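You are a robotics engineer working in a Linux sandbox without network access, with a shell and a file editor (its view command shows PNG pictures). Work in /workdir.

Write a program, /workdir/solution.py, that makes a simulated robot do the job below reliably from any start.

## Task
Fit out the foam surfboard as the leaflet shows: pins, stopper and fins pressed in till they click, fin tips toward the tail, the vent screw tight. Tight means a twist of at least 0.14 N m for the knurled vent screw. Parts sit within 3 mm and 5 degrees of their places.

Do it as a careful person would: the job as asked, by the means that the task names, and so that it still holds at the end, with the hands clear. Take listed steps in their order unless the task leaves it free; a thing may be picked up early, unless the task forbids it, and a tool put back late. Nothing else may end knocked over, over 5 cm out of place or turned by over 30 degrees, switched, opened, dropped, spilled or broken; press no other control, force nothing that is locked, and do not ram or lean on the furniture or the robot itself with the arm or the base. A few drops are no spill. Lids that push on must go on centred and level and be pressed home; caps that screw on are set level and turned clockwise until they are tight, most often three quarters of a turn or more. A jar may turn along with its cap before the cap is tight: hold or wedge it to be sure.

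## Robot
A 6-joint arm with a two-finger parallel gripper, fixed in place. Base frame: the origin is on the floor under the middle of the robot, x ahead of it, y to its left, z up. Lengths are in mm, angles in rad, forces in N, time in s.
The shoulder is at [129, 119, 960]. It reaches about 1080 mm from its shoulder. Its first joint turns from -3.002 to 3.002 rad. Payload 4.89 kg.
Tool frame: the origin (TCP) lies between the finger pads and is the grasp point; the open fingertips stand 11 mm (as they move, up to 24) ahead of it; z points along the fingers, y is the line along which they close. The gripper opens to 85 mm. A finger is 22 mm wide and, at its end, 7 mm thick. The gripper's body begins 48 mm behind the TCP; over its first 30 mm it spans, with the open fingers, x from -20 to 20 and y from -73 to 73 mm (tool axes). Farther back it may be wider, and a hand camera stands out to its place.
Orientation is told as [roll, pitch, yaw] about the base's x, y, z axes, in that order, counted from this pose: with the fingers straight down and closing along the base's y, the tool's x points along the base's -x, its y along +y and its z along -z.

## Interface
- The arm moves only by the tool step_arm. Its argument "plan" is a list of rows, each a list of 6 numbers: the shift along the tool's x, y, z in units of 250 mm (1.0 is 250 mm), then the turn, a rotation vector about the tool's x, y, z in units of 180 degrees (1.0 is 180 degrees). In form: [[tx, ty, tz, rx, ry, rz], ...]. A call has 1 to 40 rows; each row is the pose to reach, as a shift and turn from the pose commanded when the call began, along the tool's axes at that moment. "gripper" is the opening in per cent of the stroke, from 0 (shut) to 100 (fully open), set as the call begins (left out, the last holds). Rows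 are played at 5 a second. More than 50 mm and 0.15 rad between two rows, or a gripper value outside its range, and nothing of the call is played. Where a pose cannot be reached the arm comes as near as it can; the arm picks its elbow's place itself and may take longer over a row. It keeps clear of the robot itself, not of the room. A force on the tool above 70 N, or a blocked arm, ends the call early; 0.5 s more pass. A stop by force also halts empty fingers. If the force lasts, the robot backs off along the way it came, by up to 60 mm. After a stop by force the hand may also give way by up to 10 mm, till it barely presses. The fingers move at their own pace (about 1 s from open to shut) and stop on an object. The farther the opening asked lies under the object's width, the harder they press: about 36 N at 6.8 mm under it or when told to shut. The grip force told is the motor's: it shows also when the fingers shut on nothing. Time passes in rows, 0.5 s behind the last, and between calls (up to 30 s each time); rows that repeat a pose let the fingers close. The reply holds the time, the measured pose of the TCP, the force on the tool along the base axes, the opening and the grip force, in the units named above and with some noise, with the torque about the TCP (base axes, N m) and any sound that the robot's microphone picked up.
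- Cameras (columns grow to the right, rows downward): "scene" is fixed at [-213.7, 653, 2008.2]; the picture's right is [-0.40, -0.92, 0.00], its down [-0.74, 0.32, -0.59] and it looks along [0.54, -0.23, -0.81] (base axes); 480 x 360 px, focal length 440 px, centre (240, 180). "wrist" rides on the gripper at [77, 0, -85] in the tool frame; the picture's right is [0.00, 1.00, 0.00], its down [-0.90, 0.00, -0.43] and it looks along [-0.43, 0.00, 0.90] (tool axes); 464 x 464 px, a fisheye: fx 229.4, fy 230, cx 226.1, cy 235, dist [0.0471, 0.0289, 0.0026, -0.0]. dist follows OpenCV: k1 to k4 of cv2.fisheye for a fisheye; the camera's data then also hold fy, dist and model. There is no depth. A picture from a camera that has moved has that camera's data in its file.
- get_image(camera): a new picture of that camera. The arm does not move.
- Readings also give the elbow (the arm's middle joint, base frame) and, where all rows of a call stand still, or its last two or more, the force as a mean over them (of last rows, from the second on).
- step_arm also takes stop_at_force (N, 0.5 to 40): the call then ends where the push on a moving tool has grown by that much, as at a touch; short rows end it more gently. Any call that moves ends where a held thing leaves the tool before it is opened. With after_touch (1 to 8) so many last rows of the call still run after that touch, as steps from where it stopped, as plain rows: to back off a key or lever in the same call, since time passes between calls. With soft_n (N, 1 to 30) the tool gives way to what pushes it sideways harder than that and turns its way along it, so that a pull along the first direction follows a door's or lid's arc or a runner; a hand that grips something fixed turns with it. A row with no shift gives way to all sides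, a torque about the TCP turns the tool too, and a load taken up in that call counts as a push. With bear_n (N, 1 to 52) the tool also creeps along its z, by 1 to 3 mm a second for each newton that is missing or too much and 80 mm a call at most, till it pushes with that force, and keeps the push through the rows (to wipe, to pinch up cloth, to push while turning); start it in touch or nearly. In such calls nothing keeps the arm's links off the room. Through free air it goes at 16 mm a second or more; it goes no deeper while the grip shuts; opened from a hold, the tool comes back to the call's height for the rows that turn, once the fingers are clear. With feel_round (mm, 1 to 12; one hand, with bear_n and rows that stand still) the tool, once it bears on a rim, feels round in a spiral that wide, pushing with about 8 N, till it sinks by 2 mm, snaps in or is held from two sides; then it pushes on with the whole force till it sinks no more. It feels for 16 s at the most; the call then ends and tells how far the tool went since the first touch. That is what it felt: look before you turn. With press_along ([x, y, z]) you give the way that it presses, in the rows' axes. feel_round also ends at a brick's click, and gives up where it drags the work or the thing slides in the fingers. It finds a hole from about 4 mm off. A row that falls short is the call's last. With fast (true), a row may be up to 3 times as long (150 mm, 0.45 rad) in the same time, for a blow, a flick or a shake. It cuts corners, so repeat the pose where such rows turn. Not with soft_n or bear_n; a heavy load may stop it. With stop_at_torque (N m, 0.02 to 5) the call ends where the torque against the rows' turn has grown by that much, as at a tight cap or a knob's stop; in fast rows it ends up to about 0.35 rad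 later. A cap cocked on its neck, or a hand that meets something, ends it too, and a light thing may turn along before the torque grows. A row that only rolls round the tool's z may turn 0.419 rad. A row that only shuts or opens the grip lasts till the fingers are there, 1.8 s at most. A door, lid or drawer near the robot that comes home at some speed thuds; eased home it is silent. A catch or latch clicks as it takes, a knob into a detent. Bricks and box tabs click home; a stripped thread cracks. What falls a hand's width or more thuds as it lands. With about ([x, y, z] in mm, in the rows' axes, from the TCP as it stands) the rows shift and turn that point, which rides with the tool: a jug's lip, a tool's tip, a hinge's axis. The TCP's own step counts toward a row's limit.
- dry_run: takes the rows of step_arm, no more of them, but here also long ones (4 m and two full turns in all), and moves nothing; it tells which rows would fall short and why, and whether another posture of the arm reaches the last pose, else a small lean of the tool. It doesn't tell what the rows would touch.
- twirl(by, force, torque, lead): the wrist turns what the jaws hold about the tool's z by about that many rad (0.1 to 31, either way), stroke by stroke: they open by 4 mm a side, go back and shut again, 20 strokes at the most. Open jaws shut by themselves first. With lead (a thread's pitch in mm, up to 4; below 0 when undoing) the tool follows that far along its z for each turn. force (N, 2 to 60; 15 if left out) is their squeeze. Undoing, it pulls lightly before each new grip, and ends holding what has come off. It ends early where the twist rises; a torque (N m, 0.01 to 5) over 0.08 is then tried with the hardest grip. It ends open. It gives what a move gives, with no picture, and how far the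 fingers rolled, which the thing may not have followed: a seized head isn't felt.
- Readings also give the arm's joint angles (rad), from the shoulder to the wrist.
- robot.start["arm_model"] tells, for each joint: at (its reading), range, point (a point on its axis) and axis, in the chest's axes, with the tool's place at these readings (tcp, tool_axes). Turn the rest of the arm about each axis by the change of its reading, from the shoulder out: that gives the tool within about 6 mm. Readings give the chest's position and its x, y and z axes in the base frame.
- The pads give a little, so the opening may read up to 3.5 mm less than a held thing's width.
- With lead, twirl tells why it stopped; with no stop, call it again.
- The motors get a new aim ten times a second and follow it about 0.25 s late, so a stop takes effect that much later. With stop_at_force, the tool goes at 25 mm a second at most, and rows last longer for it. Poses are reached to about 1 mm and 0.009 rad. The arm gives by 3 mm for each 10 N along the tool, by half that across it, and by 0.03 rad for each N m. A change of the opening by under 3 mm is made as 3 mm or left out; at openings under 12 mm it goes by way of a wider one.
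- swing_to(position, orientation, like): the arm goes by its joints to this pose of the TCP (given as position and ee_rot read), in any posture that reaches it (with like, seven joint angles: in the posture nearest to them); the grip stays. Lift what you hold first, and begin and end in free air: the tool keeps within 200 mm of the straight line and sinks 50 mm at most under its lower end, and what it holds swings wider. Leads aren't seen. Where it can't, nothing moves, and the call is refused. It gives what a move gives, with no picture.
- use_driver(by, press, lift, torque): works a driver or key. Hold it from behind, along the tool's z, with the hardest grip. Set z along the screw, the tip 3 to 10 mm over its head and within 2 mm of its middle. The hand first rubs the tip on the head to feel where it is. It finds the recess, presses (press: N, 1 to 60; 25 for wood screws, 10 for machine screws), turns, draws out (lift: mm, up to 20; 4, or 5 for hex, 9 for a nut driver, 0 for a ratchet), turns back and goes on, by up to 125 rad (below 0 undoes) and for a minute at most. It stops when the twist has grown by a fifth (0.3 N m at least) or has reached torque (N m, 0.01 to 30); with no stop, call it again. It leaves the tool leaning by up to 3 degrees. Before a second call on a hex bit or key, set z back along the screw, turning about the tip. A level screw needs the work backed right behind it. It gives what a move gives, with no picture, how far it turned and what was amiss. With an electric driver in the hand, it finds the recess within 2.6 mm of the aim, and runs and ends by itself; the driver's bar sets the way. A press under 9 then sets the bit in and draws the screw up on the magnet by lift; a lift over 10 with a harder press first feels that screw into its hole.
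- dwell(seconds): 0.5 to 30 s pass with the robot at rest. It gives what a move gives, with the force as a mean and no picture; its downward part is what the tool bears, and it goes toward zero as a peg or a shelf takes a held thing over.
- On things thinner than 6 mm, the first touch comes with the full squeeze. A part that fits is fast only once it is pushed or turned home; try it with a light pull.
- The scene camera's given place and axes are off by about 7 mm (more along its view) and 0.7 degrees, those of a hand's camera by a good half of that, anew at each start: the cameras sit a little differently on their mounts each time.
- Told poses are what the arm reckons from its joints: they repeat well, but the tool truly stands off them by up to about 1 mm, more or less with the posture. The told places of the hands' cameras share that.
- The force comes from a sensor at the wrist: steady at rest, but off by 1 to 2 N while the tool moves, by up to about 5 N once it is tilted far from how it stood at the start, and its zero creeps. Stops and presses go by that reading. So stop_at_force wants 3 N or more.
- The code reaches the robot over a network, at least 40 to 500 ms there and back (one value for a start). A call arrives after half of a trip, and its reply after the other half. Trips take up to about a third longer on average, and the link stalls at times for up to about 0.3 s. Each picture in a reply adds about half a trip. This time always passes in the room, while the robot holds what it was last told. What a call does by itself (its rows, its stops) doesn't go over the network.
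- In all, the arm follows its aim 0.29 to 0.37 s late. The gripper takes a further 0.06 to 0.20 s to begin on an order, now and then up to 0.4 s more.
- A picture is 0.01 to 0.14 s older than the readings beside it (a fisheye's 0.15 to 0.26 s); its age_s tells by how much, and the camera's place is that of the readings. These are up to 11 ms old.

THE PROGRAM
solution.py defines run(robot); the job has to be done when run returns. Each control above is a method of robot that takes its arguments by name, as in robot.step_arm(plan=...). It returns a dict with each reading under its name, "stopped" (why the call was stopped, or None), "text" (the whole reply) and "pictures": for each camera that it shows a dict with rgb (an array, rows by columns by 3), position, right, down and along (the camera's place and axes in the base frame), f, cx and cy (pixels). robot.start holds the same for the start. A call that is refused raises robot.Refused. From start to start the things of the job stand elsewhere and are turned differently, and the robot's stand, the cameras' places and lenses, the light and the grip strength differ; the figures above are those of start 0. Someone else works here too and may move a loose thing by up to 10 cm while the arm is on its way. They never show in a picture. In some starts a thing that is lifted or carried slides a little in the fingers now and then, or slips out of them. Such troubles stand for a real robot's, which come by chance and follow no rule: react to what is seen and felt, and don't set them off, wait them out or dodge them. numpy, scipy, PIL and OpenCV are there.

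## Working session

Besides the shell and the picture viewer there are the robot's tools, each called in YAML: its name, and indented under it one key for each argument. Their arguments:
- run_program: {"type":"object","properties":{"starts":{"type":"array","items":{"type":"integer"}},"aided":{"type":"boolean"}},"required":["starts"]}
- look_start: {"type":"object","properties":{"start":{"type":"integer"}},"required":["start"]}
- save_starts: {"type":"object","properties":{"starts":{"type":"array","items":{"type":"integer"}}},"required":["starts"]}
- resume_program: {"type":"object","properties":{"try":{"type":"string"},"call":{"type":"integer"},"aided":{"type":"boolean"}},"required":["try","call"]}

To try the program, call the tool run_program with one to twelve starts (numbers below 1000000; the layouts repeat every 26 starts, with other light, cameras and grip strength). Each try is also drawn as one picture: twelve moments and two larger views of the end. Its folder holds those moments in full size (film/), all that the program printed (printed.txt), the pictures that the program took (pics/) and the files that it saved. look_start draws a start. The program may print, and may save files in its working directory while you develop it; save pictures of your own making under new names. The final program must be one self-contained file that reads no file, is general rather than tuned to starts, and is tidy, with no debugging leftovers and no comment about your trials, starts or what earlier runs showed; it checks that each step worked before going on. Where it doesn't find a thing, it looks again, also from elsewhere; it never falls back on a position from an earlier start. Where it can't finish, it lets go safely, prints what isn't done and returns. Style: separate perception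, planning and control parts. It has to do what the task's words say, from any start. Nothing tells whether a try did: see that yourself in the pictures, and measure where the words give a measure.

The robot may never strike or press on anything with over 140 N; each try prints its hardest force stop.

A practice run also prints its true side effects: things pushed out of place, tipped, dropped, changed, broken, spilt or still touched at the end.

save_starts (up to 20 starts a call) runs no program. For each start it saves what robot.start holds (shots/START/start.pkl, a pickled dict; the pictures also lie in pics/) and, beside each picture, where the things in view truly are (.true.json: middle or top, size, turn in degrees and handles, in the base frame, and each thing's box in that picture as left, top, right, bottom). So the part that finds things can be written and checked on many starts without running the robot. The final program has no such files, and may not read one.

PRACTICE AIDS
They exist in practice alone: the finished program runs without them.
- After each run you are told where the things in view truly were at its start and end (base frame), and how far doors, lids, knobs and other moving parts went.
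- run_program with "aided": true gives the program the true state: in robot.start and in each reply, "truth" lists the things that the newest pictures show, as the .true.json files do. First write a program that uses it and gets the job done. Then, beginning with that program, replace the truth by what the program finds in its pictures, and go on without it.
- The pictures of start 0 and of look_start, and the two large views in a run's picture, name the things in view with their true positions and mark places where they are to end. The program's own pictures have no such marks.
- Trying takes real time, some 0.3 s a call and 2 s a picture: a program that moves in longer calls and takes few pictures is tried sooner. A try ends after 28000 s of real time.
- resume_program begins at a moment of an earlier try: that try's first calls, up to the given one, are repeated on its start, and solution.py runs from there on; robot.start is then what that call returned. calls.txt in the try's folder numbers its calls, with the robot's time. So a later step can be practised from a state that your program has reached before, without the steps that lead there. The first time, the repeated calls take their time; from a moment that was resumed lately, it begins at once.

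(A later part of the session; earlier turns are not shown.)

```bash
cd /workdir; ls; wc -l src/*.py; cat mk.sh; cat src/0_*.py src/1_*.py src/2_*.py
```

```text
dev
mk.sh
pics
runs
shots
solution.py
src
start0
tmp
  173 src/1_geometry.py
  215 src/2_models.py
  121 src/3_views.py
  134 src/4_board.py
  222 src/5_parts.py
  421 src/6_planning.py
  363 src/7_control.py
  227 src/8_job.py
 1876 total
#!/bin/bash
# mk.sh [extra files]: solution.py = src/* + extras
cd /workdir; cat src/[0-9]_*.py "$@" > solution.py; python3 -c "import ast;ast.parse(open('solution.py').read())" && wc -l solution.py
"""Fit out a foam surfboard as its leaflet shows.

The order is: three fin boxes, six pins, the vent screw, the leash stopper,
two side fins, the centre fin. Everything is found with the wrist camera.

Lengths are in mm, angles in rad and poses are 4 x 4 matrices. Once the board
is found, all poses are in the board's frame: the origin lies on the deck in
the middle of the centre pocket, x points to the nose and z up.
"""
import itertools
import math
from collections import Counter
from contextlib import suppress
from dataclasses import dataclass, replace
from functools import cached_property, lru_cache

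import cv2
import numpy as np
from scipy import ndimage
from scipy.optimize import least_squares, minimize
from scipy.spatial import ConvexHull
from scipy.spatial.transform import Rotation

# =============================================================================
# Geometry
# =============================================================================

X, Y, Z = np.eye(3)
DOWN = np.diag([-1.0, 1.0, -1.0])


def unit(vectors):
    return vectors / (np.linalg.norm(vectors, axis=-1, keepdims=True) + 1e-12)


def turn(vector):
    return Rotation.from_rotvec(vector).as_matrix()


def turn_vector(rotation):
    return Rotation.from_matrix(rotation).as_rotvec()


def wrap(angle):
    return (angle + math.pi) % (2 * math.pi) - math.pi


def pose(position=(0, 0, 0), rotation=np.eye(3)):
    matrix = np.eye(4)
    matrix[:3, :3], matrix[:3, 3] = rotation, position
    return matrix


def inverse(frame):
    return pose(-frame[:3, 3] @ frame[:3, :3], frame[:3, :3].T)


def place(frame, points):
    return points @ frame[:3, :3].T + frame[:3, 3]


def shifted(frame, shift):
    return pose(frame[:3, 3] + shift, frame[:3, :3])


def nudged(frame, change):
    """The frame after a shift and a turn along its own axes."""
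    return frame @ pose(change[:3], turn(change[3:]))


def distance(first, second):
    return float(np.linalg.norm(first[:3, 3] - second[:3, 3]))


def lean(frame):
    """The angle between a frame's z and the vertical."""
    return math.acos(np.clip(frame[2, 2], -1, 1))


def heading(frame):
    return math.atan2(frame[1, 0] - frame[0, 1], frame[0, 0] + frame[1, 1])


def swing(start, end):
    """The smallest rotation that takes one direction into another."""
    axis = np.cross(start, end)
    return turn(unit(axis) * math.atan2(np.linalg.norm(axis), start @ end))


class Solid:
    """A convex body, known by its corners and by the planes of its faces."""

    def __init__(self, corners, planes=None):
        self.corners = np.asarray(corners, float)
        if planes is None:
            planes = np.unique(ConvexHull(self.corners).equations.round(5), axis=0)
        self.planes = planes

    def placed(self, frame):
        return Solid(place(frame, self.corners), self.planes @ inverse(frame))

    @cached_property
    def bounds(self):
        return self.corners.min(axis=0), self.corners.max(axis=0)

    def gap(self, points):
        """How far points lie outside it, at the least; negative inside."""
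        return (points @ self.planes[:, :3].T + self.planes[:, 3]).max(axis=-1)

    def entry(self, eye, rays, margin=0.0):
        """Where rays from an eye enter it, in ray lengths; infinite for a miss."""
        height = self.planes[:, :3] @ eye + self.planes[:, 3] - margin
        slope = rays @ self.planes[:, :3].T
        slope = np.where(np.abs(slope) < 1e-9, 1e-9, slope)
        crossing = -height / slope
        enter = np.where(slope < 0, crossing, 0).max(axis=-1)
        leave = np.where(slope > 0, crossing, np.inf).min(axis=-1)
        return np.where(enter < leave, enter, np.inf)

    def outline(self, eye, spacing):
        """Points on its silhouette, `spacing` rad apart, and the way out at each."""
        rays = self.corners - eye
        axis = unit(unit(rays).mean(axis=0))
        flat = rays @ swing(Z, axis)[:, :2] / np.maximum(rays @ axis, 1e-3)[:, None]
        ring = rays[cv2.convexHull(flat.astype(np.float32), returnPoints=False).ravel()]
        sides = np.roll(ring, -1, axis=0) - ring
        spans = np.linalg.norm(np.roll(unit(ring), -1, axis=0) - unit(ring), axis=1)
        ends = np.cumsum(spans)
        count = max(8, int(ends[-1] / spacing))
        marks = (np.arange(count) + 0.5) * ends[-1] / count
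        index = np.searchsorted(ends, marks)
        share = 1 - (ends[index] - marks) / spans[index]
        points = ring[index] + sides[index] * share[:, None]
        return points + eye, unit(np.cross(sides[index], points))


def block(low, high):
    return Solid(list(itertools.product(*zip(low, high))))


def prism(outline, bottom, top):
    return Solid([(x, y, z) for x, y in outline for z in (bottom, top)])


def lathe(profile, sides=24):
    """A round body about z from its (radius, height) pairs."""
    angles = np.arange(sides) * 2 * math.pi / sides
    return Solid([(r * math.cos(a), r * math.sin(a), z) for r, z in profile for a in angles])


def lattice(low, high, step):
    """Evenly spaced points that fill a box, as an array of x by y by z by 3."""
    axes = [np.linspace(a, b, max(1, round((b - a) / step) + 1)) for a, b in zip(low, high)]
    return np.stack(np.meshgrid(*axes, indexing="ij"), axis=-1)


def gap_to(solids, points):
    return np.min([solid.gap(points) for solid in solids], axis=0)


def skin(solids, step):
    """Points that cover the faces of some solids, about `step` apart."""
    points = []
    for solid in solids:
        for a, b, c in solid.corners[ConvexHull(solid.corners).simplices]:
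            count = math.ceil(2 * max(np.linalg.norm(side) for side in (b - a, c - a, c - b)) / step)
            points += [a + (i * (b - a) + j * (c - a)) / count
                       for i in range(count + 1) for j in range(count + 1 - i)]
    points = np.array(points)
    _, kept = np.unique(np.rint(points / step), axis=0, return_index=True)
    return np.vstack([points[kept]] + [solid.corners for solid in solids])


# =============================================================================
# Models: the hand, the parts and the board
# =============================================================================

CAMERA = np.array([77.0, 0.0, -85.0])
FULL_OPENING = 85.0
FLANGE = 8.0


def fingertip(opening):
    """How far the fingertips stand ahead of the TCP: the fingers swing on links."""
    return math.sqrt(57.5 ** 2 - (opening / 2 - 5.7) ** 2) - 33


def hand_solids(opening):
    """The fingers, their links and the gripper's body, in the tool's frame."""
    y, z = opening / 2, fingertip(opening)
    knuckle = 61 + 8 * math.sin(opening / FULL_OPENING * math.pi / 2)
    back = -68 - opening / 4
    links = [
        (11.0, [(y, z), (y + 7, z), (y + 14, z - 38), (y, z - 38)]),
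        (11.0, [(y + 6, z - 36), (y + 14, z - 36), (y + 33, z - 48), (y + 33, z - 57), (y + 6, z - 52)]),
        (19.5, [(y + 5, z - 46), (y + 18, z - 44), (19, -88), (4, -84)]),
        (12.0, [(y + 33, z - 48), (y + 20, z - 50), (30, -98), (knuckle, back - 12), (knuckle + 4, back)]),
    ]
    solids = [Solid([(x, side * a, b) for x in (-half, half) for a, b in shape])
              for half, shape in links for side in (-1, 1)]
    palm = [(x, a, -54) for x in (-20, 20) for a in (-22, 22)]
    body = lathe([(39, -72), (39, -150)], sides=12)
    return solids + [Solid(np.vstack([palm, body.corners]))]


@lru_cache(maxsize=None)
def hand_balls(opening):
    """The hand with its camera and mounting as balls: their centres and radii."""
    points = skin(hand_solids(opening), 8)
    balls = [(*CAMERA + (4, 0, -9), 27), (55, 0, -112, 18), (0, 0, -165, 46), (0, 0, -200, 48)]
    balls = np.vstack([np.column_stack([points, np.zeros(len(points))]), balls])
    return balls[:, :3], balls[:, 3]


@dataclass(frozen=True)
class Grip:
    """Where the pads can meet a part: the point between them and the line along which they close."""
    point: tuple
    axis: tuple
    width: float
    cost: float = 0.0
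    loose: bool = False     # the part may swing round as the pads close
    thin: bool = False      # sharp edges, which hold only with the fingers square to the part's face


@dataclass(frozen=True, eq=False)
class Kind:
    """A sort of part. Its origin is the middle of the face that it is seated on."""
    name: str
    form: str       # "box", "plug" (a round head on a shank) or "fin"
    colour: str
    solids: tuple
    height: float   # above its origin
    depth: float    # below its origin
    tips: float     # the height of the fingertips when it is held for fitting
    grips: tuple    # the one for fitting first
    rests: tuple    # the tilts that it can lie at, as rotation vectors; upright first
    lays: tuple     # the tilts and heights to let it go at on the deck; the most upright first
    symmetry: int   # how many turns about its z leave it as it was

    @property
    def width(self):
        return self.grips[0].width

    @cached_property
    def corners(self):
        return np.vstack([solid.corners for solid in self.solids])

    @cached_property
    def skin(self):
        return skin(self.solids, 6)

    def alike(self, frame):
        """All the poses that look like this one."""
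        return [frame @ pose(rotation=turn(Z * 2 * math.pi * k / self.symmetry)) for k in range(self.symmetry)]


def box_kind():
    outline = [(a * x, b * y) for x, y in ((78, 8), (69, 17)) for a in (-1, 1) for b in (-1, 1)]
    solids = (prism(outline, 0, FLANGE), block((-50, -11, -16), (50, 11, 0)))
    grips = [Grip((x, 0, 4), (0, 1, 0), 34, abs(x) / 100) for x in (0, -20, 20, -40, 40, -58, 58)]
    grips += [Grip((x, 0, -12), (0, 1, 0), 22, 0.5 + abs(x) / 100) for x in (0, -35, 35)]
    grips += [Grip((x, 8, -4), (0, 0, 1), 24, 0.5 + abs(x) / 100) for x in (0, -35, 35)]
    return Kind("fin box", "box", "black", solids, height=FLANGE, depth=16, tips=-4, grips=tuple(grips),
                rests=(0 * X, 1.22 * X, math.pi * X), symmetry=2,
                lays=((0 * X, 1), (0.4 * X, 10), (0.4 * X, 20), (1.22 * X, 1), (1.9 * X, 10), (1.9 * X, 20),
                      (math.pi * X, 1)))


def plug_kind(name, colour, head, height, shank, depth):
    solids = (lathe([(head / 2, 0), (head / 2, height - 1), (head / 2 - 1, height)]),
              lathe([(shank / 2, 0), (shank / 2, 2 - depth), (shank / 2 - 1.2, -depth)], sides=12))
    leaning = math.atan2(depth, (head - shank) / 2 + 1.2)
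    grips = [Grip((0, 0, height / 2), (0, 1, 0), head)]
    for angle in np.array([4, 3, -3, 1, -1, 2, -2]) * math.pi / 8:
        axis = np.array([0, math.cos(angle), math.sin(angle)])
        spread = np.vstack([solid.corners for solid in solids[:1 + (abs(angle) > 1)]]) @ axis
        middle = (spread.max() + spread.min()) / 2 / axis[2]
        grips.append(Grip((0, 0, middle), tuple(axis), np.ptp(spread), len(grips) / 5, loose=True))
    return Kind(name, "plug", colour, solids, height, depth, tips=1.5, grips=tuple(grips),
                rests=(0 * Y, leaning * Y, math.pi / 2 * Y, math.pi * Y), symmetry=24,
                lays=((math.pi / 2 * Y, 1), (math.pi * Y, 1)))


def fin_kind(name, colour, height):
    """A swept blade on a tab; each section is (share of the height, rear edge, front edge)."""
    sections = [(0, -46.4, 49), (0.17, -40.5, 42.4), (0.32, -39.3, 33), (0.48, -41.9, 22.2),
                (0.67, -50.4, 4.2), (0.82, -61.3, -17.7), (0.94, -69, -42.2), (0.995, -66.5, -57.5)]

    def blade(first, last):
        return Solid([(x, side * y, share * height)
                      for share, rear, front in sections[first:last + 1] for side in (-1, 1)
                      for x, y in ((rear, 0.6), ((rear + 2 * front) / 3, 3.5 - share), (front, 1.2))])

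    solids = [blade(*span) for span in ((0, 1), (1, 2), (2, 3), (3, 4), (4, 7))]
    solids.append(block((-38.5, -3.2, -15), (38.5, 3.2, 0)))
    grips = [Grip((0, 0, 48), (0, 1, 0), 7)]
    for (low, rear, _), (high, _, front) in (sections[3:5], sections[2:4]):
        span = np.array([front - rear, 0, (high - low) * height])
        middle = (rear, 0, low * height) + span / 2
        grips.append(Grip(tuple(middle), tuple(unit(span)), np.linalg.norm(span) + 7, 0.5, thin=True))
    return Kind(name, "fin", colour, tuple(solids), height, depth=15, tips=32, grips=tuple(grips),
                rests=(0 * X, math.pi / 2 * X, -math.pi / 2 * X, 0.25 * Y, -0.25 * Y), symmetry=1,
                lays=((math.pi / 2 * X, 2),))


BOX = box_kind()
PIN = plug_kind("pin", "red", 18, 13, 6, 20)
VENT = plug_kind("vent screw", "brass", 27.5, 14, 10, 12)
STOPPER = plug_kind("leash stopper", "green", 30, 14, 12, 14)
SIDE_FIN = fin_kind("side fin", "teal", 100)
CENTRE_FIN = fin_kind("centre fin", "orange", 110)

POCKETS = {"centre": (0, 0), "left": (120, 122), "right": (120, -122)}
HOLES = {f"{name} {end}": (x + offset, y) for name, (x, y) in POCKETS.items()
         for end, offset in (("rear", -64), ("front", 64))}
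VENT_RING, LEASH_RING = (155, 0), (-40, -80)
OPENINGS = [*POCKETS.values(), *HOLES.values(), VENT_RING, LEASH_RING]
CIRCLES = [(*hole, 3.5) for hole in HOLES.values()] + [(*VENT_RING, 16), (*LEASH_RING, 17)]
FLAT_SPOTS = [(235, 0), (235, 70), (235, -70), (60, 62), (60, -62), (-45, 70)]
DECK = [(-105, 100), (-93, 117), (-50, 135), (0, 151), (50, 166), (100, 178), (150, 188),
        (200, 196), (250, 202), (380, 211), (700, 211)]
BOARD = Solid([(x - (bulge if x < 0 else 0), side * (y + bulge), z) for x, y in DECK
               for side in (-1, 1) for bulge, z in ((0, 0), (6, -12), (6, -32), (-6, -60))])


@dataclass(eq=False)
class Part:
    kind: Kind
    pose: np.ndarray
    held: bool = False
    home: np.ndarray = None     # where it stood in its holder

    @property
    def stands(self):
        return lean(self.pose) < 0.36

    @property
    def may_be_sunk(self):
        """Whether what lies below its origin may be hidden in a holder."""
        return not self.held and self.stands

    @property
    def position(self):
        return self.pose[:3, 3]

    @property
    def middle(self):
        return place(self.pose, Z * self.kind.height / 2)

    @property
    def exposed(self):
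        """Points of its skin that cannot lie in a holder."""
        points = self.kind.skin
        return place(self.pose, points[points[:, 2] >= 0] if self.may_be_sunk else points)

    @property
    def solids(self):
        return [solid.placed(self.pose) for solid in self.kind.solids]


@dataclass(eq=False)
class Seat:
    name: str
    kind: Kind
    pose: np.ndarray
    part: Part = None   # set once the part is fast

    def holds(self, part):
        """Whether a part stands in this seat's opening, however deep."""
        x, y, z = part.position - self.pose[:3, 3]
        aligned = any(abs(wrap(heading(frame))) < 0.15 for frame in part.kind.alike(part.pose))
        return (part.kind is self.kind and aligned and lean(part.pose) < (0.04 if self.kind.form == "fin" else 0.15)
                and math.hypot(x, y) < 3 and -4 < z < self.kind.depth - 4)


def leaflet():
    """The places to be filled, in the order of the leaflet's steps."""
    def seat(name, kind, spot, height):
        return Seat(name, kind, pose((*spot, height)))

    return ([seat(f"{name} fin box", BOX, spot, 0) for name, spot in POCKETS.items()]
            + [seat(f"{name} pin", PIN, spot, FLANGE) for name, spot in HOLES.items()]
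            + [seat("vent screw", VENT, VENT_RING, 0), seat("leash stopper", STOPPER, LEASH_RING, 0)]
            + [seat(f"{name} fin", SIDE_FIN, POCKETS[name], FLANGE) for name in ("right", "left")]
            + [seat("centre fin", CENTRE_FIN, POCKETS["centre"], FLANGE)])

cat: 'src/0_*.py': No such file or directory
```

```bash
cd /workdir; cat src/6_*.py
```

```text
# =============================================================================
# Planning
# =============================================================================

# Where on the pads a part may be held: how far to the side, and how far from their tips.
PAD_SPOTS = [(0, 8), (0, 5), (-6, 8), (6, 8), (-6, 4), (6, 4), (-9, 9), (9, 9), (0, 3),
             (-9, 3), (9, 3), (0, 1), (-6, 1), (6, 1)]


def upright(position, yaw=0.0):
    """A tool pose with the fingers straight down."""
    return pose(position, turn(Z * yaw) @ DOWN)


def tool_yaw(tool):
    """The turn about the vertical that, with the smallest tilt after it, gives a tool's pose."""
    x, y = tool[:3, 0], tool[:3, 1]
    return math.atan2(-x[1] - y[0], y[1] - x[0])


def aimed(target, away, yaw, tilt):
    """A tool pose `away` mm from a target that it points at, tilted by a rotation vector."""
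    rotation = turn(tilt) @ turn(Z * yaw) @ DOWN
    return pose(np.asarray(target) - away * rotation[:, 2], rotation)


class Linkage:
    """Where the arm's wrist stands for a pose of the tool, and whether it gets there."""

    def __init__(self, model, chest):
        points, axes = np.array(model["point"]) + chest, np.array(model["axis"])
        tcp, side = np.array(model["tcp"]) + chest, axes[1]
        self.hub = points[0]
        self.offset = (tcp - points[0]) @ side
        self.length = (tcp - points[5]) @ axes[6]
        self.stub = (points[5] - tcp) @ axes[5]
        self.span = np.linalg.norm(np.cross(np.diff(points[[1, 3, 4]], axis=0), side), axis=1).sum()
        self.roll_limit = model["range"][-1][1]

    def wrist(self, tools):
        """The three wrist joints' centres and the last joint's angle, for an array of poses."""
        along = tools[..., :3, 2]
        last = tools[..., :3, 3] - self.length * along
        out = last - self.hub
        radius = np.maximum(np.hypot(out[..., 0], out[..., 1]), abs(self.offset) + 1)
        azimuth = np.arctan2(out[..., 1], out[..., 0]) - np.arcsin(self.offset / radius)
        side = np.stack([-np.sin(azimuth), np.cos(azimuth), np.zeros_like(azimuth)], axis=-1)
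        back = unit(np.cross(side, along))
        middle = last + self.stub * back
        across = tools[..., :3, 0]
        roll = np.arctan2((np.cross(back, across) * along).sum(axis=-1), (back * across).sum(axis=-1))
        return np.stack([last, middle, middle - self.offset * side], axis=-2), roll

    def stretch(self, tools):
        """How far the two long links must reach."""
        return np.linalg.norm(self.wrist(tools)[0][..., 2, :] - self.hub, axis=-1)

    def reaches(self, tools):
        stretch, (joints, roll) = self.stretch(tools), self.wrist(tools)
        side = unit(joints[..., 1, :] - joints[..., 2, :])
        locked = np.abs((side * tools[..., :3, 2]).sum(axis=-1)) > 0.96     # two wrist axes in line
        return (stretch < self.span - 3) & (stretch > 200) & (np.abs(roll) < self.roll_limit - 0.08) & ~locked

    def drawn_in(self, tool):
        """The pose, moved toward the robot as far as is needed to reach it."""
        inward = unit((self.hub - tool[:3, 3]) * (1, 1, 0))
        while self.stretch(tool) > self.span - 6 and np.hypot(*(self.hub - tool[:3, 3])[:2]) > 300:
            tool = shifted(tool, 3 * inward)
        return tool

    def line(self, start, end, step, turn_step=0.13):
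        """Poses on a straight way, turning the way round that the last joint allows."""
        tilts = [turn_vector(swing(-Z, tool[:3, 2])) for tool in (start, end)]
        yaws = [tool_yaw(start), tool_yaw(end)]
        rolls = self.wrist(np.array([start, end]))[1]
        spin = wrap(yaws[1] - yaws[0] + rolls[1] - rolls[0]) - (rolls[1] - rolls[0])
        angle = abs(spin) + np.linalg.norm(tilts[1] - tilts[0])
        count = max(1, math.ceil(distance(start, end) / step), math.ceil(angle / turn_step))
        return [pose((1 - share) * start[:3, 3] + share * end[:3, 3],
                     turn((1 - share) * tilts[0] + share * tilts[1]) @ turn(Z * (yaws[0] + share * spin)) @ DOWN)
                for share in np.arange(1, count + 1) / count]


@dataclass
class Grasp:
    """A way to take hold of a part."""
    start: np.ndarray   # the part's pose
    hold: np.ndarray    # the tool's pose in the part's frame
    width: float
    cost: float = 0.0
    loose: bool = False
    scrapes: bool = False   # the fingertips must close along the surface that the part lies on
    run_in: float = 0.0     # over this length the hand comes in along its fingers, not from above

    @property
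    def tool(self):
        return self.start @ self.hold

    @property
    def opening(self):
        return opening_for(self.width) if self.width else 0.0


@dataclass
class Move:
    """A grasp, and the pose to leave the part in."""
    manner: str         # "fit", "stick" (loosely into a hole), "lay" (on the deck), "drag" or "slide"
    grasp: Grasp
    goal: np.ndarray


def opening_for(width):
    return min(width + 13, FULL_OPENING)


def grasps_of(part):
    """Every grasp with the jaws closing about level, the plainest first."""
    kind, frame = part.kind, part.pose
    if kind.form == "plug" and abs(frame[2, 2]) < 0.999:
        level = unit(np.cross(Z, frame[:3, 2]))
        frame = pose(frame[:3, 3], np.column_stack([np.cross(level, frame[:3, 2]), level, frame[:3, 2]]))
    rolls = (0, -0.1, 0.1, -0.2, 0.2) if kind.form == "box" and part.stands else (0,)
    angles = list(itertools.product(np.arange(-7, 8) * 0.17, rolls))
    tilts = Rotation.from_euler("YX", angles).as_matrix()
    grasps = []
    for start, grip, sign in itertools.product(kind.alike(frame), kind.grips, (1, -1)):
        axis, up = sign * unit(np.array(grip.axis, float)), start[2, :3]
        mirrored = sign < 0 and kind.symmetry > 1 and not axis[2]
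        steep = abs(axis @ up) > {"plug": 0.05, "box": 0.5, "fin": 0.8}[kind.form]
        if mirrored or steep or np.dot(grip.point, up) < -7.5:
            continue
        down = -Y * math.copysign(1, up[1]) if grip.thin else unit(axis * (axis @ up) - up)
        for (pitch, roll), rotation in zip(angles, np.column_stack([np.cross(axis, down), axis, down]) @ tilts):
            for rank, (side, depth) in enumerate(PAD_SPOTS):
                if grip.thin and (pitch or side):
                    continue
                hold = pose(grip.point + rotation @ (side, 0, depth - fingertip(grip.width)), rotation)
                cost = grip.cost + pitch ** 2 + 3 * abs(roll) + rank / 20 + abs(tool_yaw(start @ hold)) / 8
                grasps.append(Grasp(start, hold, grip.width, cost, grip.loose, scrapes=grip.thin and depth < 5))
    return sorted(grasps, key=lambda grasp: grasp.cost)


def touches_of(part):
    """Ways to set the tips of the shut fingers on top of a flat part, the plainest first."""
    spots = {"plug": [], "fin": [(-9, 0, 33), (-22, 0, 55), (0, 0, 10)],
             "box": [(x, y, 4) for x in (0, -50, 50) for y in (0, -9, 9)]}[part.kind.form]
    tilts = [0 * X] + [turn(Z * k * math.pi / 4) @ X * angle for angle in (0.3, 0.6) for k in range(8)]
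    touches = []
    for rank, spot in enumerate(spots):
        above = place(part.pose, np.array(spot)) + Z * 100
        top = above - Z * min(solid.entry(above, -Z) for solid in part.solids)
        for tilt, yaw in itertools.product(tilts, np.arange(-4, 5) * math.pi / 6):
            slant = np.linalg.norm(tilt)
            tool = aimed(top + Z * (5 + 13 * slant), fingertip(0), yaw, tilt)
            touches.append(Grasp(part.pose, inverse(part.pose) @ tool, 0, rank / 5 + slant + abs(yaw) / 8))
    return sorted(touches, key=lambda touch: touch.cost)


class Planner:
    """Knows what stands where, and finds grasps and routes that keep clear of it."""

    ROOMY = 20.0
    RISES = (0, 10, 22, 36, 52, 70, 95, 125)

    def __init__(self, linkage):
        self.linkage, self.parts = linkage, []
        self.bench, self.floors, self.unseen = None, [], []

    def learn_bench(self):
        """Infer the bench, the tray and the rack from the parts that stand on them."""
        self.bench = min(place(part.pose, part.kind.corners)[:, 2].min() for part in self.parts)
        self.floors = [block((-900, -900, self.bench - 99), (900, 900, self.bench))]
        for form, rim in (("plug", (20, 20, 0)), ("fin", (8, 18, 0))):
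            group = [part for part in self.parts if part.kind.form == form]
            feet = np.vstack([place(part.pose, part.kind.corners[np.abs(part.kind.corners[:, 2]) < 1])
                              for part in group])
            top = np.median([part.position[2] for part in group]) - 0.5
            self.floors.append(block((*(feet.min(axis=0) - rim)[:2], self.bench - 9),
                                     (*(feet.max(axis=0) + rim)[:2], top)))
            for part in group:
                part.home = part.pose
        for side in (-1, 1):
            # The bench beyond the parts has not been looked at; behind the tray the leaflet leans back.
            tray = [part.position[0] for part in self.parts if part.kind.form == "plug" and part.position[1] * side > 0]
            front = max(tray) + 72 if tray else 350
            self.unseen.append(Solid([(x, side * y, self.bench + z) for y in (215, 900)
                                      for z in (0, 280) for x in (front + 0.35 * z, 900)]))

    def solids(self, skip=None):
        """Everything that can hide a part."""
        return [BOARD] + [solid for part in self.parts if part is not skip and not part.held for solid in part.solids]

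    def obstacles(self, skip=None, wary=0.0):
        """Solids, each with the room that is to be left round it; `wary` is that round the unseen."""
        loose = [(solid, 0.0 if lean(part.pose) < 0.05 and abs(part.position[2]) < 2 else 1.5)
                 for part in self.parts if part is not skip and not part.held for solid in part.solids]
        return loose + [(solid, 0.0) for solid in [BOARD] + self.floors] + [(solid, wary) for solid in self.unseen]

    def room(self, balls, radii, obstacles):
        """The smallest gap between each set of balls and the obstacles, up to ROOMY."""
        gaps = np.full(len(balls), self.ROOMY)
        reach = radii[:, None] + self.ROOMY
        lows, highs = balls - reach, balls + reach
        lowest, highest = lows.min(axis=1), highs.max(axis=1)
        for solid, margin in obstacles:
            low, high = solid.bounds
            sets = np.flatnonzero(((highest > low) & (lowest < high)).all(axis=1))
            which, ball = np.nonzero(((highs[sets] > low) & (lows[sets] < high)).all(axis=2))
            np.minimum.at(gaps, sets[which], solid.gap(balls[sets[which], ball]) - radii[ball] - margin)
        return gaps

    def hand_room(self, tools, opening, obstacles, load=None):
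        """The room round the hand, the wrist and a load (given in the tool's frame)."""
        tools = np.array(tools)
        points, radii = hand_balls(round(opening))
        if load is not None:
            points = np.vstack([points, place(load.pose, load.kind.skin)])
        balls = points @ tools[:, :3, :3].transpose(0, 2, 1) + tools[:, None, :3, 3]
        radii = np.r_[radii, np.zeros(len(points) - len(radii)), 62, 62, 62]
        return self.room(np.hstack([balls, self.linkage.wrist(tools)[0]]), radii, obstacles)

    def part_room(self, kind, poses, obstacles):
        return self.room(np.array([place(frame, kind.skin) for frame in poses]), np.zeros(len(kind.skin)), obstacles)

    def accessible(self, tools, opening, obstacles, margin=0.8, run_in=0):
        """The indices of those tool poses that can be come down to from above.

        The last `run_in` mm of the way are along the fingers.
        """
        tools = np.array(tools)
        for first in range(0, len(tools), 48):
            batch = np.arange(first, min(first + 48, len(tools)))
            batch = batch[self.linkage.reaches(tools[batch])]
            for rise in self.RISES:
                if len(batch):
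                    back = min(rise, run_in)
                    raised = [shifted(tool, Z * (rise - back) - tool[:3, 2] * back) for tool in tools[batch]]
                    batch = batch[self.hand_room(raised, opening, obstacles) > margin + min(rise / 5, 2)]
            yield from batch

    def route(self, start, goal, opening, load=None):
        """Waypoints up, across and down again; None if there is no way.

        The way is no higher than it must be, and a load goes round what it would have to be lifted far over.
        """
        obstacles = self.obstacles(wary=-12)

        def room(first, second):
            return self.hand_room([first] + self.linkage.line(first, second, 10), opening, obstacles, load).min()

        snug = min(3, *self.hand_room([start, goal], opening, obstacles, load)) - 1.5
        lowest = max(start[2, 3], goal[2, 3])
        options = [(rise, None) for rise in np.arange(0, 340 - min(lowest, 250), 8)]
        if load is not None:
            options += [(rise, turn(Z * k * math.pi / 4) @ X * 170) for rise in range(0, 40, 8) for k in range(8)]
        for rise, detour in sorted(options, key=lambda option: option[0] + 40 * (option[1] is not None)):
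            way = [self.linkage.drawn_in(shifted(tool, Z * (lowest + rise - tool[2, 3]))) for tool in (start, goal)]
            if detour is not None:
                way.insert(1, shifted(way[1], detour))
                if not self.linkage.reaches(way[1]):
                    continue
            if (all(room(*leg) > 10 for leg in zip(way, way[1:]))
                    and min(room(start, way[0]), room(way[-1], goal)) > snug):
                return way + [goal]
        return None

    def way_out(self, tool, opening, obstacles):
        """Two poses by which to draw the open hand away from a part, and the room along them."""
        back = -tool[:3, 2]
        level = unit(back * (1, 1, 0.2))
        obstacles = [(solid, 0.0) for solid, _ in obstacles]
        ways = []
        for first, second in ((Z, Z), (back, back), (back, Z), (level, level)):
            bend = self.linkage.drawn_in(shifted(tool, first * 12))
            end = self.linkage.drawn_in(shifted(bend, second * 45))
            tools = self.linkage.line(tool, bend, 4) + self.linkage.line(bend, end, 5)
            ways.append(([bend, end], self.hand_room(tools, opening, obstacles).min()))
        return max(ways, key=lambda way: min(way[1], 1.5))

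    def vantage(self, eye, opening):
        """An upright pose of the tool with the camera at `eye`, or as near to it as there is room for."""
        shifts = sorted(lattice((-60, 0, 0), (0, 0, 285), 15).reshape(-1, 3), key=np.linalg.norm)
        tools = np.array([self.linkage.drawn_in(upright(eye + shift - DOWN @ CAMERA)) for shift in shifts])
        usable = self.linkage.reaches(tools) & (self.hand_room(tools, opening, self.obstacles()) > 12)
        return tools[usable.argmax() if usable.any() else -1]

    # ---- choosing what to do with a part ------------------------------------

    def liftable(self, kind, frame, obstacles, margin=2):
        lifted = [shifted(frame, Z * rise) for rise in range(round(kind.depth) + 4, 110, 10)]
        return self.part_room(kind, lifted, obstacles).min() > margin

    def open_grasps(self, part, grasps, run_in=0):
        """Those of the grasps that the hand has room for, width by width."""
        obstacles = self.obstacles(skip=part) + [(solid, 0.0) for solid in part.solids]
        others = [(solid, 0.0) for solid in self.solids(skip=part)[1:]]
        grasps = [grasp for grasp in grasps
                  if not grasp.scrapes or self.hand_room([shifted(grasp.tool, -Z * 6)], grasp.width, others) > 1]
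        for width in dict.fromkeys(grasp.width for grasp in grasps):
            same = [grasp for grasp in grasps if grasp.width == width]
            tools = [grasp.tool for grasp in same]
            for index in self.accessible(tools, same[0].opening, obstacles, run_in=run_in):
                yield replace(same[index], run_in=run_in)

    def fitting_move(self, part, seat):
        """Take an upright part from straight above, if it can be lifted and put in like that."""
        kind, obstacles = part.kind, self.obstacles(skip=part)
        if not part.stands or not self.liftable(kind, part.pose, obstacles):
            return None
        holds = [pose((grip.point[0], 0, kind.tips + fingertip(kind.width)), DOWN)
                 for grip in kind.grips if grip.cost < 0.3 and not grip.loose]
        grasps = [Grasp(start, hold, kind.width) for start in kind.alike(part.pose) for hold in holds
                  if kind.form == "fin" or abs(tool_yaw(start @ hold)) < 2.2]
        grasps.sort(key=lambda grasp: abs(tool_yaw(grasp.tool)) + abs(grasp.hold[0, 3]) / 100)
        for grasp in self.open_grasps(part, grasps):
            goals = sorted(kind.alike(seat.pose), key=lambda goal: abs(tool_yaw(goal @ grasp.hold)))
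            tools = [shifted(goal @ grasp.hold, Z * 6) for goal in goals]
            for index in self.accessible(tools, grasp.opening, obstacles):
                return Move("fit", grasp, goals[index])
        return None

    def roomy_shifts(self, part, support, beside):
        """The shifts, shortest first, after which a part is still well on its support and can be taken from above."""
        kind, top = part.kind, support.bounds[1][2]
        level = levelled(kind, part.pose)
        flat = Part(kind, shifted(level, Z * (top - place(level, kind.corners)[:, 2].min())))
        bare = [(solid, 0.0) for solid in [support] + flat.solids]
        plain = next((grasp for grasp in grasps_of(flat) if self.hand_room([grasp.tool], grasp.opening, bare) > 0.8), None)
        core = place(flat.pose, 0.7 * kind.corners) * (1, 1, 0) + Z * (top - 2)
        rearmost = min(DECK[0][0] + 5, core[:, 0].min() - 1)
        shifts = sorted(lattice((-140, -140, 0), (140, 140, 0), 10).reshape(-1, 3), key=np.linalg.norm)[1:]
        shifts = [shift for shift in shifts if support.gap(core + shift).max() < 0 and min(core[:, 0] + shift[0]) > rearmost]
        if plain is not None and shifts:
            for index in self.accessible([shifted(plain.tool, shift) for shift in shifts], plain.opening, beside, 5):
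                if self.liftable(kind, shifted(part.pose, shifts[index]), beside, 6):
                    yield shifts[index]

    def shifting_move(self, part):
        """Move a part that is hemmed in to where the hand has room: in the fingers, or else under their tips."""
        kind, obstacles = part.kind, self.obstacles(skip=part)
        support = BOARD if part.middle[2] > -20 else self.floors[0]
        beside = [(solid, margin) for solid, margin in obstacles if solid is not support]
        snug = min(3, self.part_room(kind, [part.pose], beside)[0] - 1)
        ways = [[shift * share + 2 * Z for share in np.linspace(0, 1, 14)]
                for shift in itertools.islice(self.roomy_shifts(part, support, beside), 100)]
        rooms = np.array([self.part_room(kind, [shifted(part.pose, step) for step in way], beside).min() for way in ways])
        order = np.argsort(-np.minimum(rooms, snug), kind="stable")
        # Under the fingertips a part can give way to what it brushes against.
        for manner, grasps, run_ins, least in (("drag", grasps_of(part), (0, 52), snug), ("slide", touches_of(part), (0,), -9)):
            grasps = [grasp for run_in in run_ins
                      for grasp in itertools.islice(self.open_grasps(part, grasps, run_in), 16)]
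            for way, grasp in itertools.product([ways[index] for index in order if rooms[index] > least], grasps):
                tools = np.array([shifted(grasp.tool, step) for step in way])
                if (self.linkage.reaches(tools).all() and self.hand_room(tools, grasp.width, obstacles).min() > 1
                        and list(self.accessible(tools[-1:], grasp.opening, obstacles))):
                    return Move(manner, grasp, shifted(grasp.start, way[-1] - way[0]))
        return None

    def turning_move(self, part, manner, goals, height=0.0):
        """Take a part with the hand leaning one way, and let it go at a goal leaning the other."""
        obstacles, grasps = self.obstacles(skip=part), grasps_of(part)
        if not goals or not grasps or not self.liftable(part.kind, part.pose, obstacles):
            return None
        ends = np.array([shifted(goal, Z * height) for goal in goals])
        steepest = 1.6 if part.kind.form == "fin" else 1.27     # how far the tool may lean from the vertical

        def slants(grasp):
            return np.arccos(np.clip(-ends[:, 2, :3] @ grasp.hold[:3, 2], -1, 1))

        grasps = [grasp for grasp in grasps
                  if slants(grasp).min() < steepest and not (grasp.loose and manner == "stick")]
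        grasps.sort(key=lambda grasp: grasp.cost + slants(grasp).min() ** 2)
        for grasp in self.open_grasps(part, grasps):
            tools, slant = ends @ grasp.hold, slants(grasp)
            order = np.argsort(slant ** 2 + np.abs(self.linkage.wrist(tools)[1]) / 8)
            order = order[slant[order] < steepest]
            for index in order[list(itertools.islice(self.accessible(tools[order], grasp.opening, obstacles), 3))]:
                left = [(solid, 0.0) for solid in Part(part.kind, ends[index]).solids]
                if self.way_out(tools[index], grasp.opening, obstacles + left)[1] > 0.5:
                    return Move(manner, grasp, goals[index])
        return None

    def sticking_move(self, part, seat):
        """Stand a fallen plug or fin loosely in a hole that takes it: best in its own seat."""
        kind = part.kind
        if kind is BOX:
            return None
        holes = [seat.pose, part.home]
        if kind is VENT:
            holes = [part.home, pose((*LEASH_RING, 0))]     # the thread bars its own hole
        elif kind.form == "fin":
            holes[1:1] = [pose((*spot, FLANGE), turn(Z * yaw)) for yaw in (0, math.pi) for spot in POCKETS.values()]
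        others = [other.pose for other in self.parts if other is not part and other.kind is not BOX]
        holes = [hole for hole in holes if hole is not None and all(distance(hole, other) > 12 for other in others)]
        moves = (self.turning_move(part, "stick", kind.alike(hole), kind.depth - 9) for hole in holes)
        return next(filter(None, moves), None)

    def laying_move(self, part):
        """Put a part down on a clear spot of the deck, as near to upright as it can be turned."""
        kind = part.kind
        others = [(solid, 0.0) for solid in self.solids(skip=part)[1:]]
        for tilt, fall in kind.lays:
            goals = []
            for spot, sign, step in itertools.product(FLAT_SPOTS, (1, -1), range(12)):
                rotation = turn(Z * step * math.pi / 6) @ turn(sign * tilt)
                middle = rotation @ Z * kind.height / 2
                goals.append(pose((*(spot - middle[:2]), fall - (kind.corners @ rotation[2]).min()), rotation))
            clear = self.part_room(kind, [shifted(goal, -Z * fall) for goal in goals], others) > 15
            move = self.turning_move(part, "lay", list(itertools.compress(goals, clear)))
            if move:
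                return move
        return None

    def next_move(self, part, seat):
        """What to do with a part to bring it nearer to its seat; None if nothing can be done."""
        if part.stands:
            return (self.fitting_move(part, seat) or self.shifting_move(part)
                    or self.sticking_move(part, seat) or self.laying_move(part))
        return self.sticking_move(part, seat) or self.laying_move(part) or self.shifting_move(part)
```

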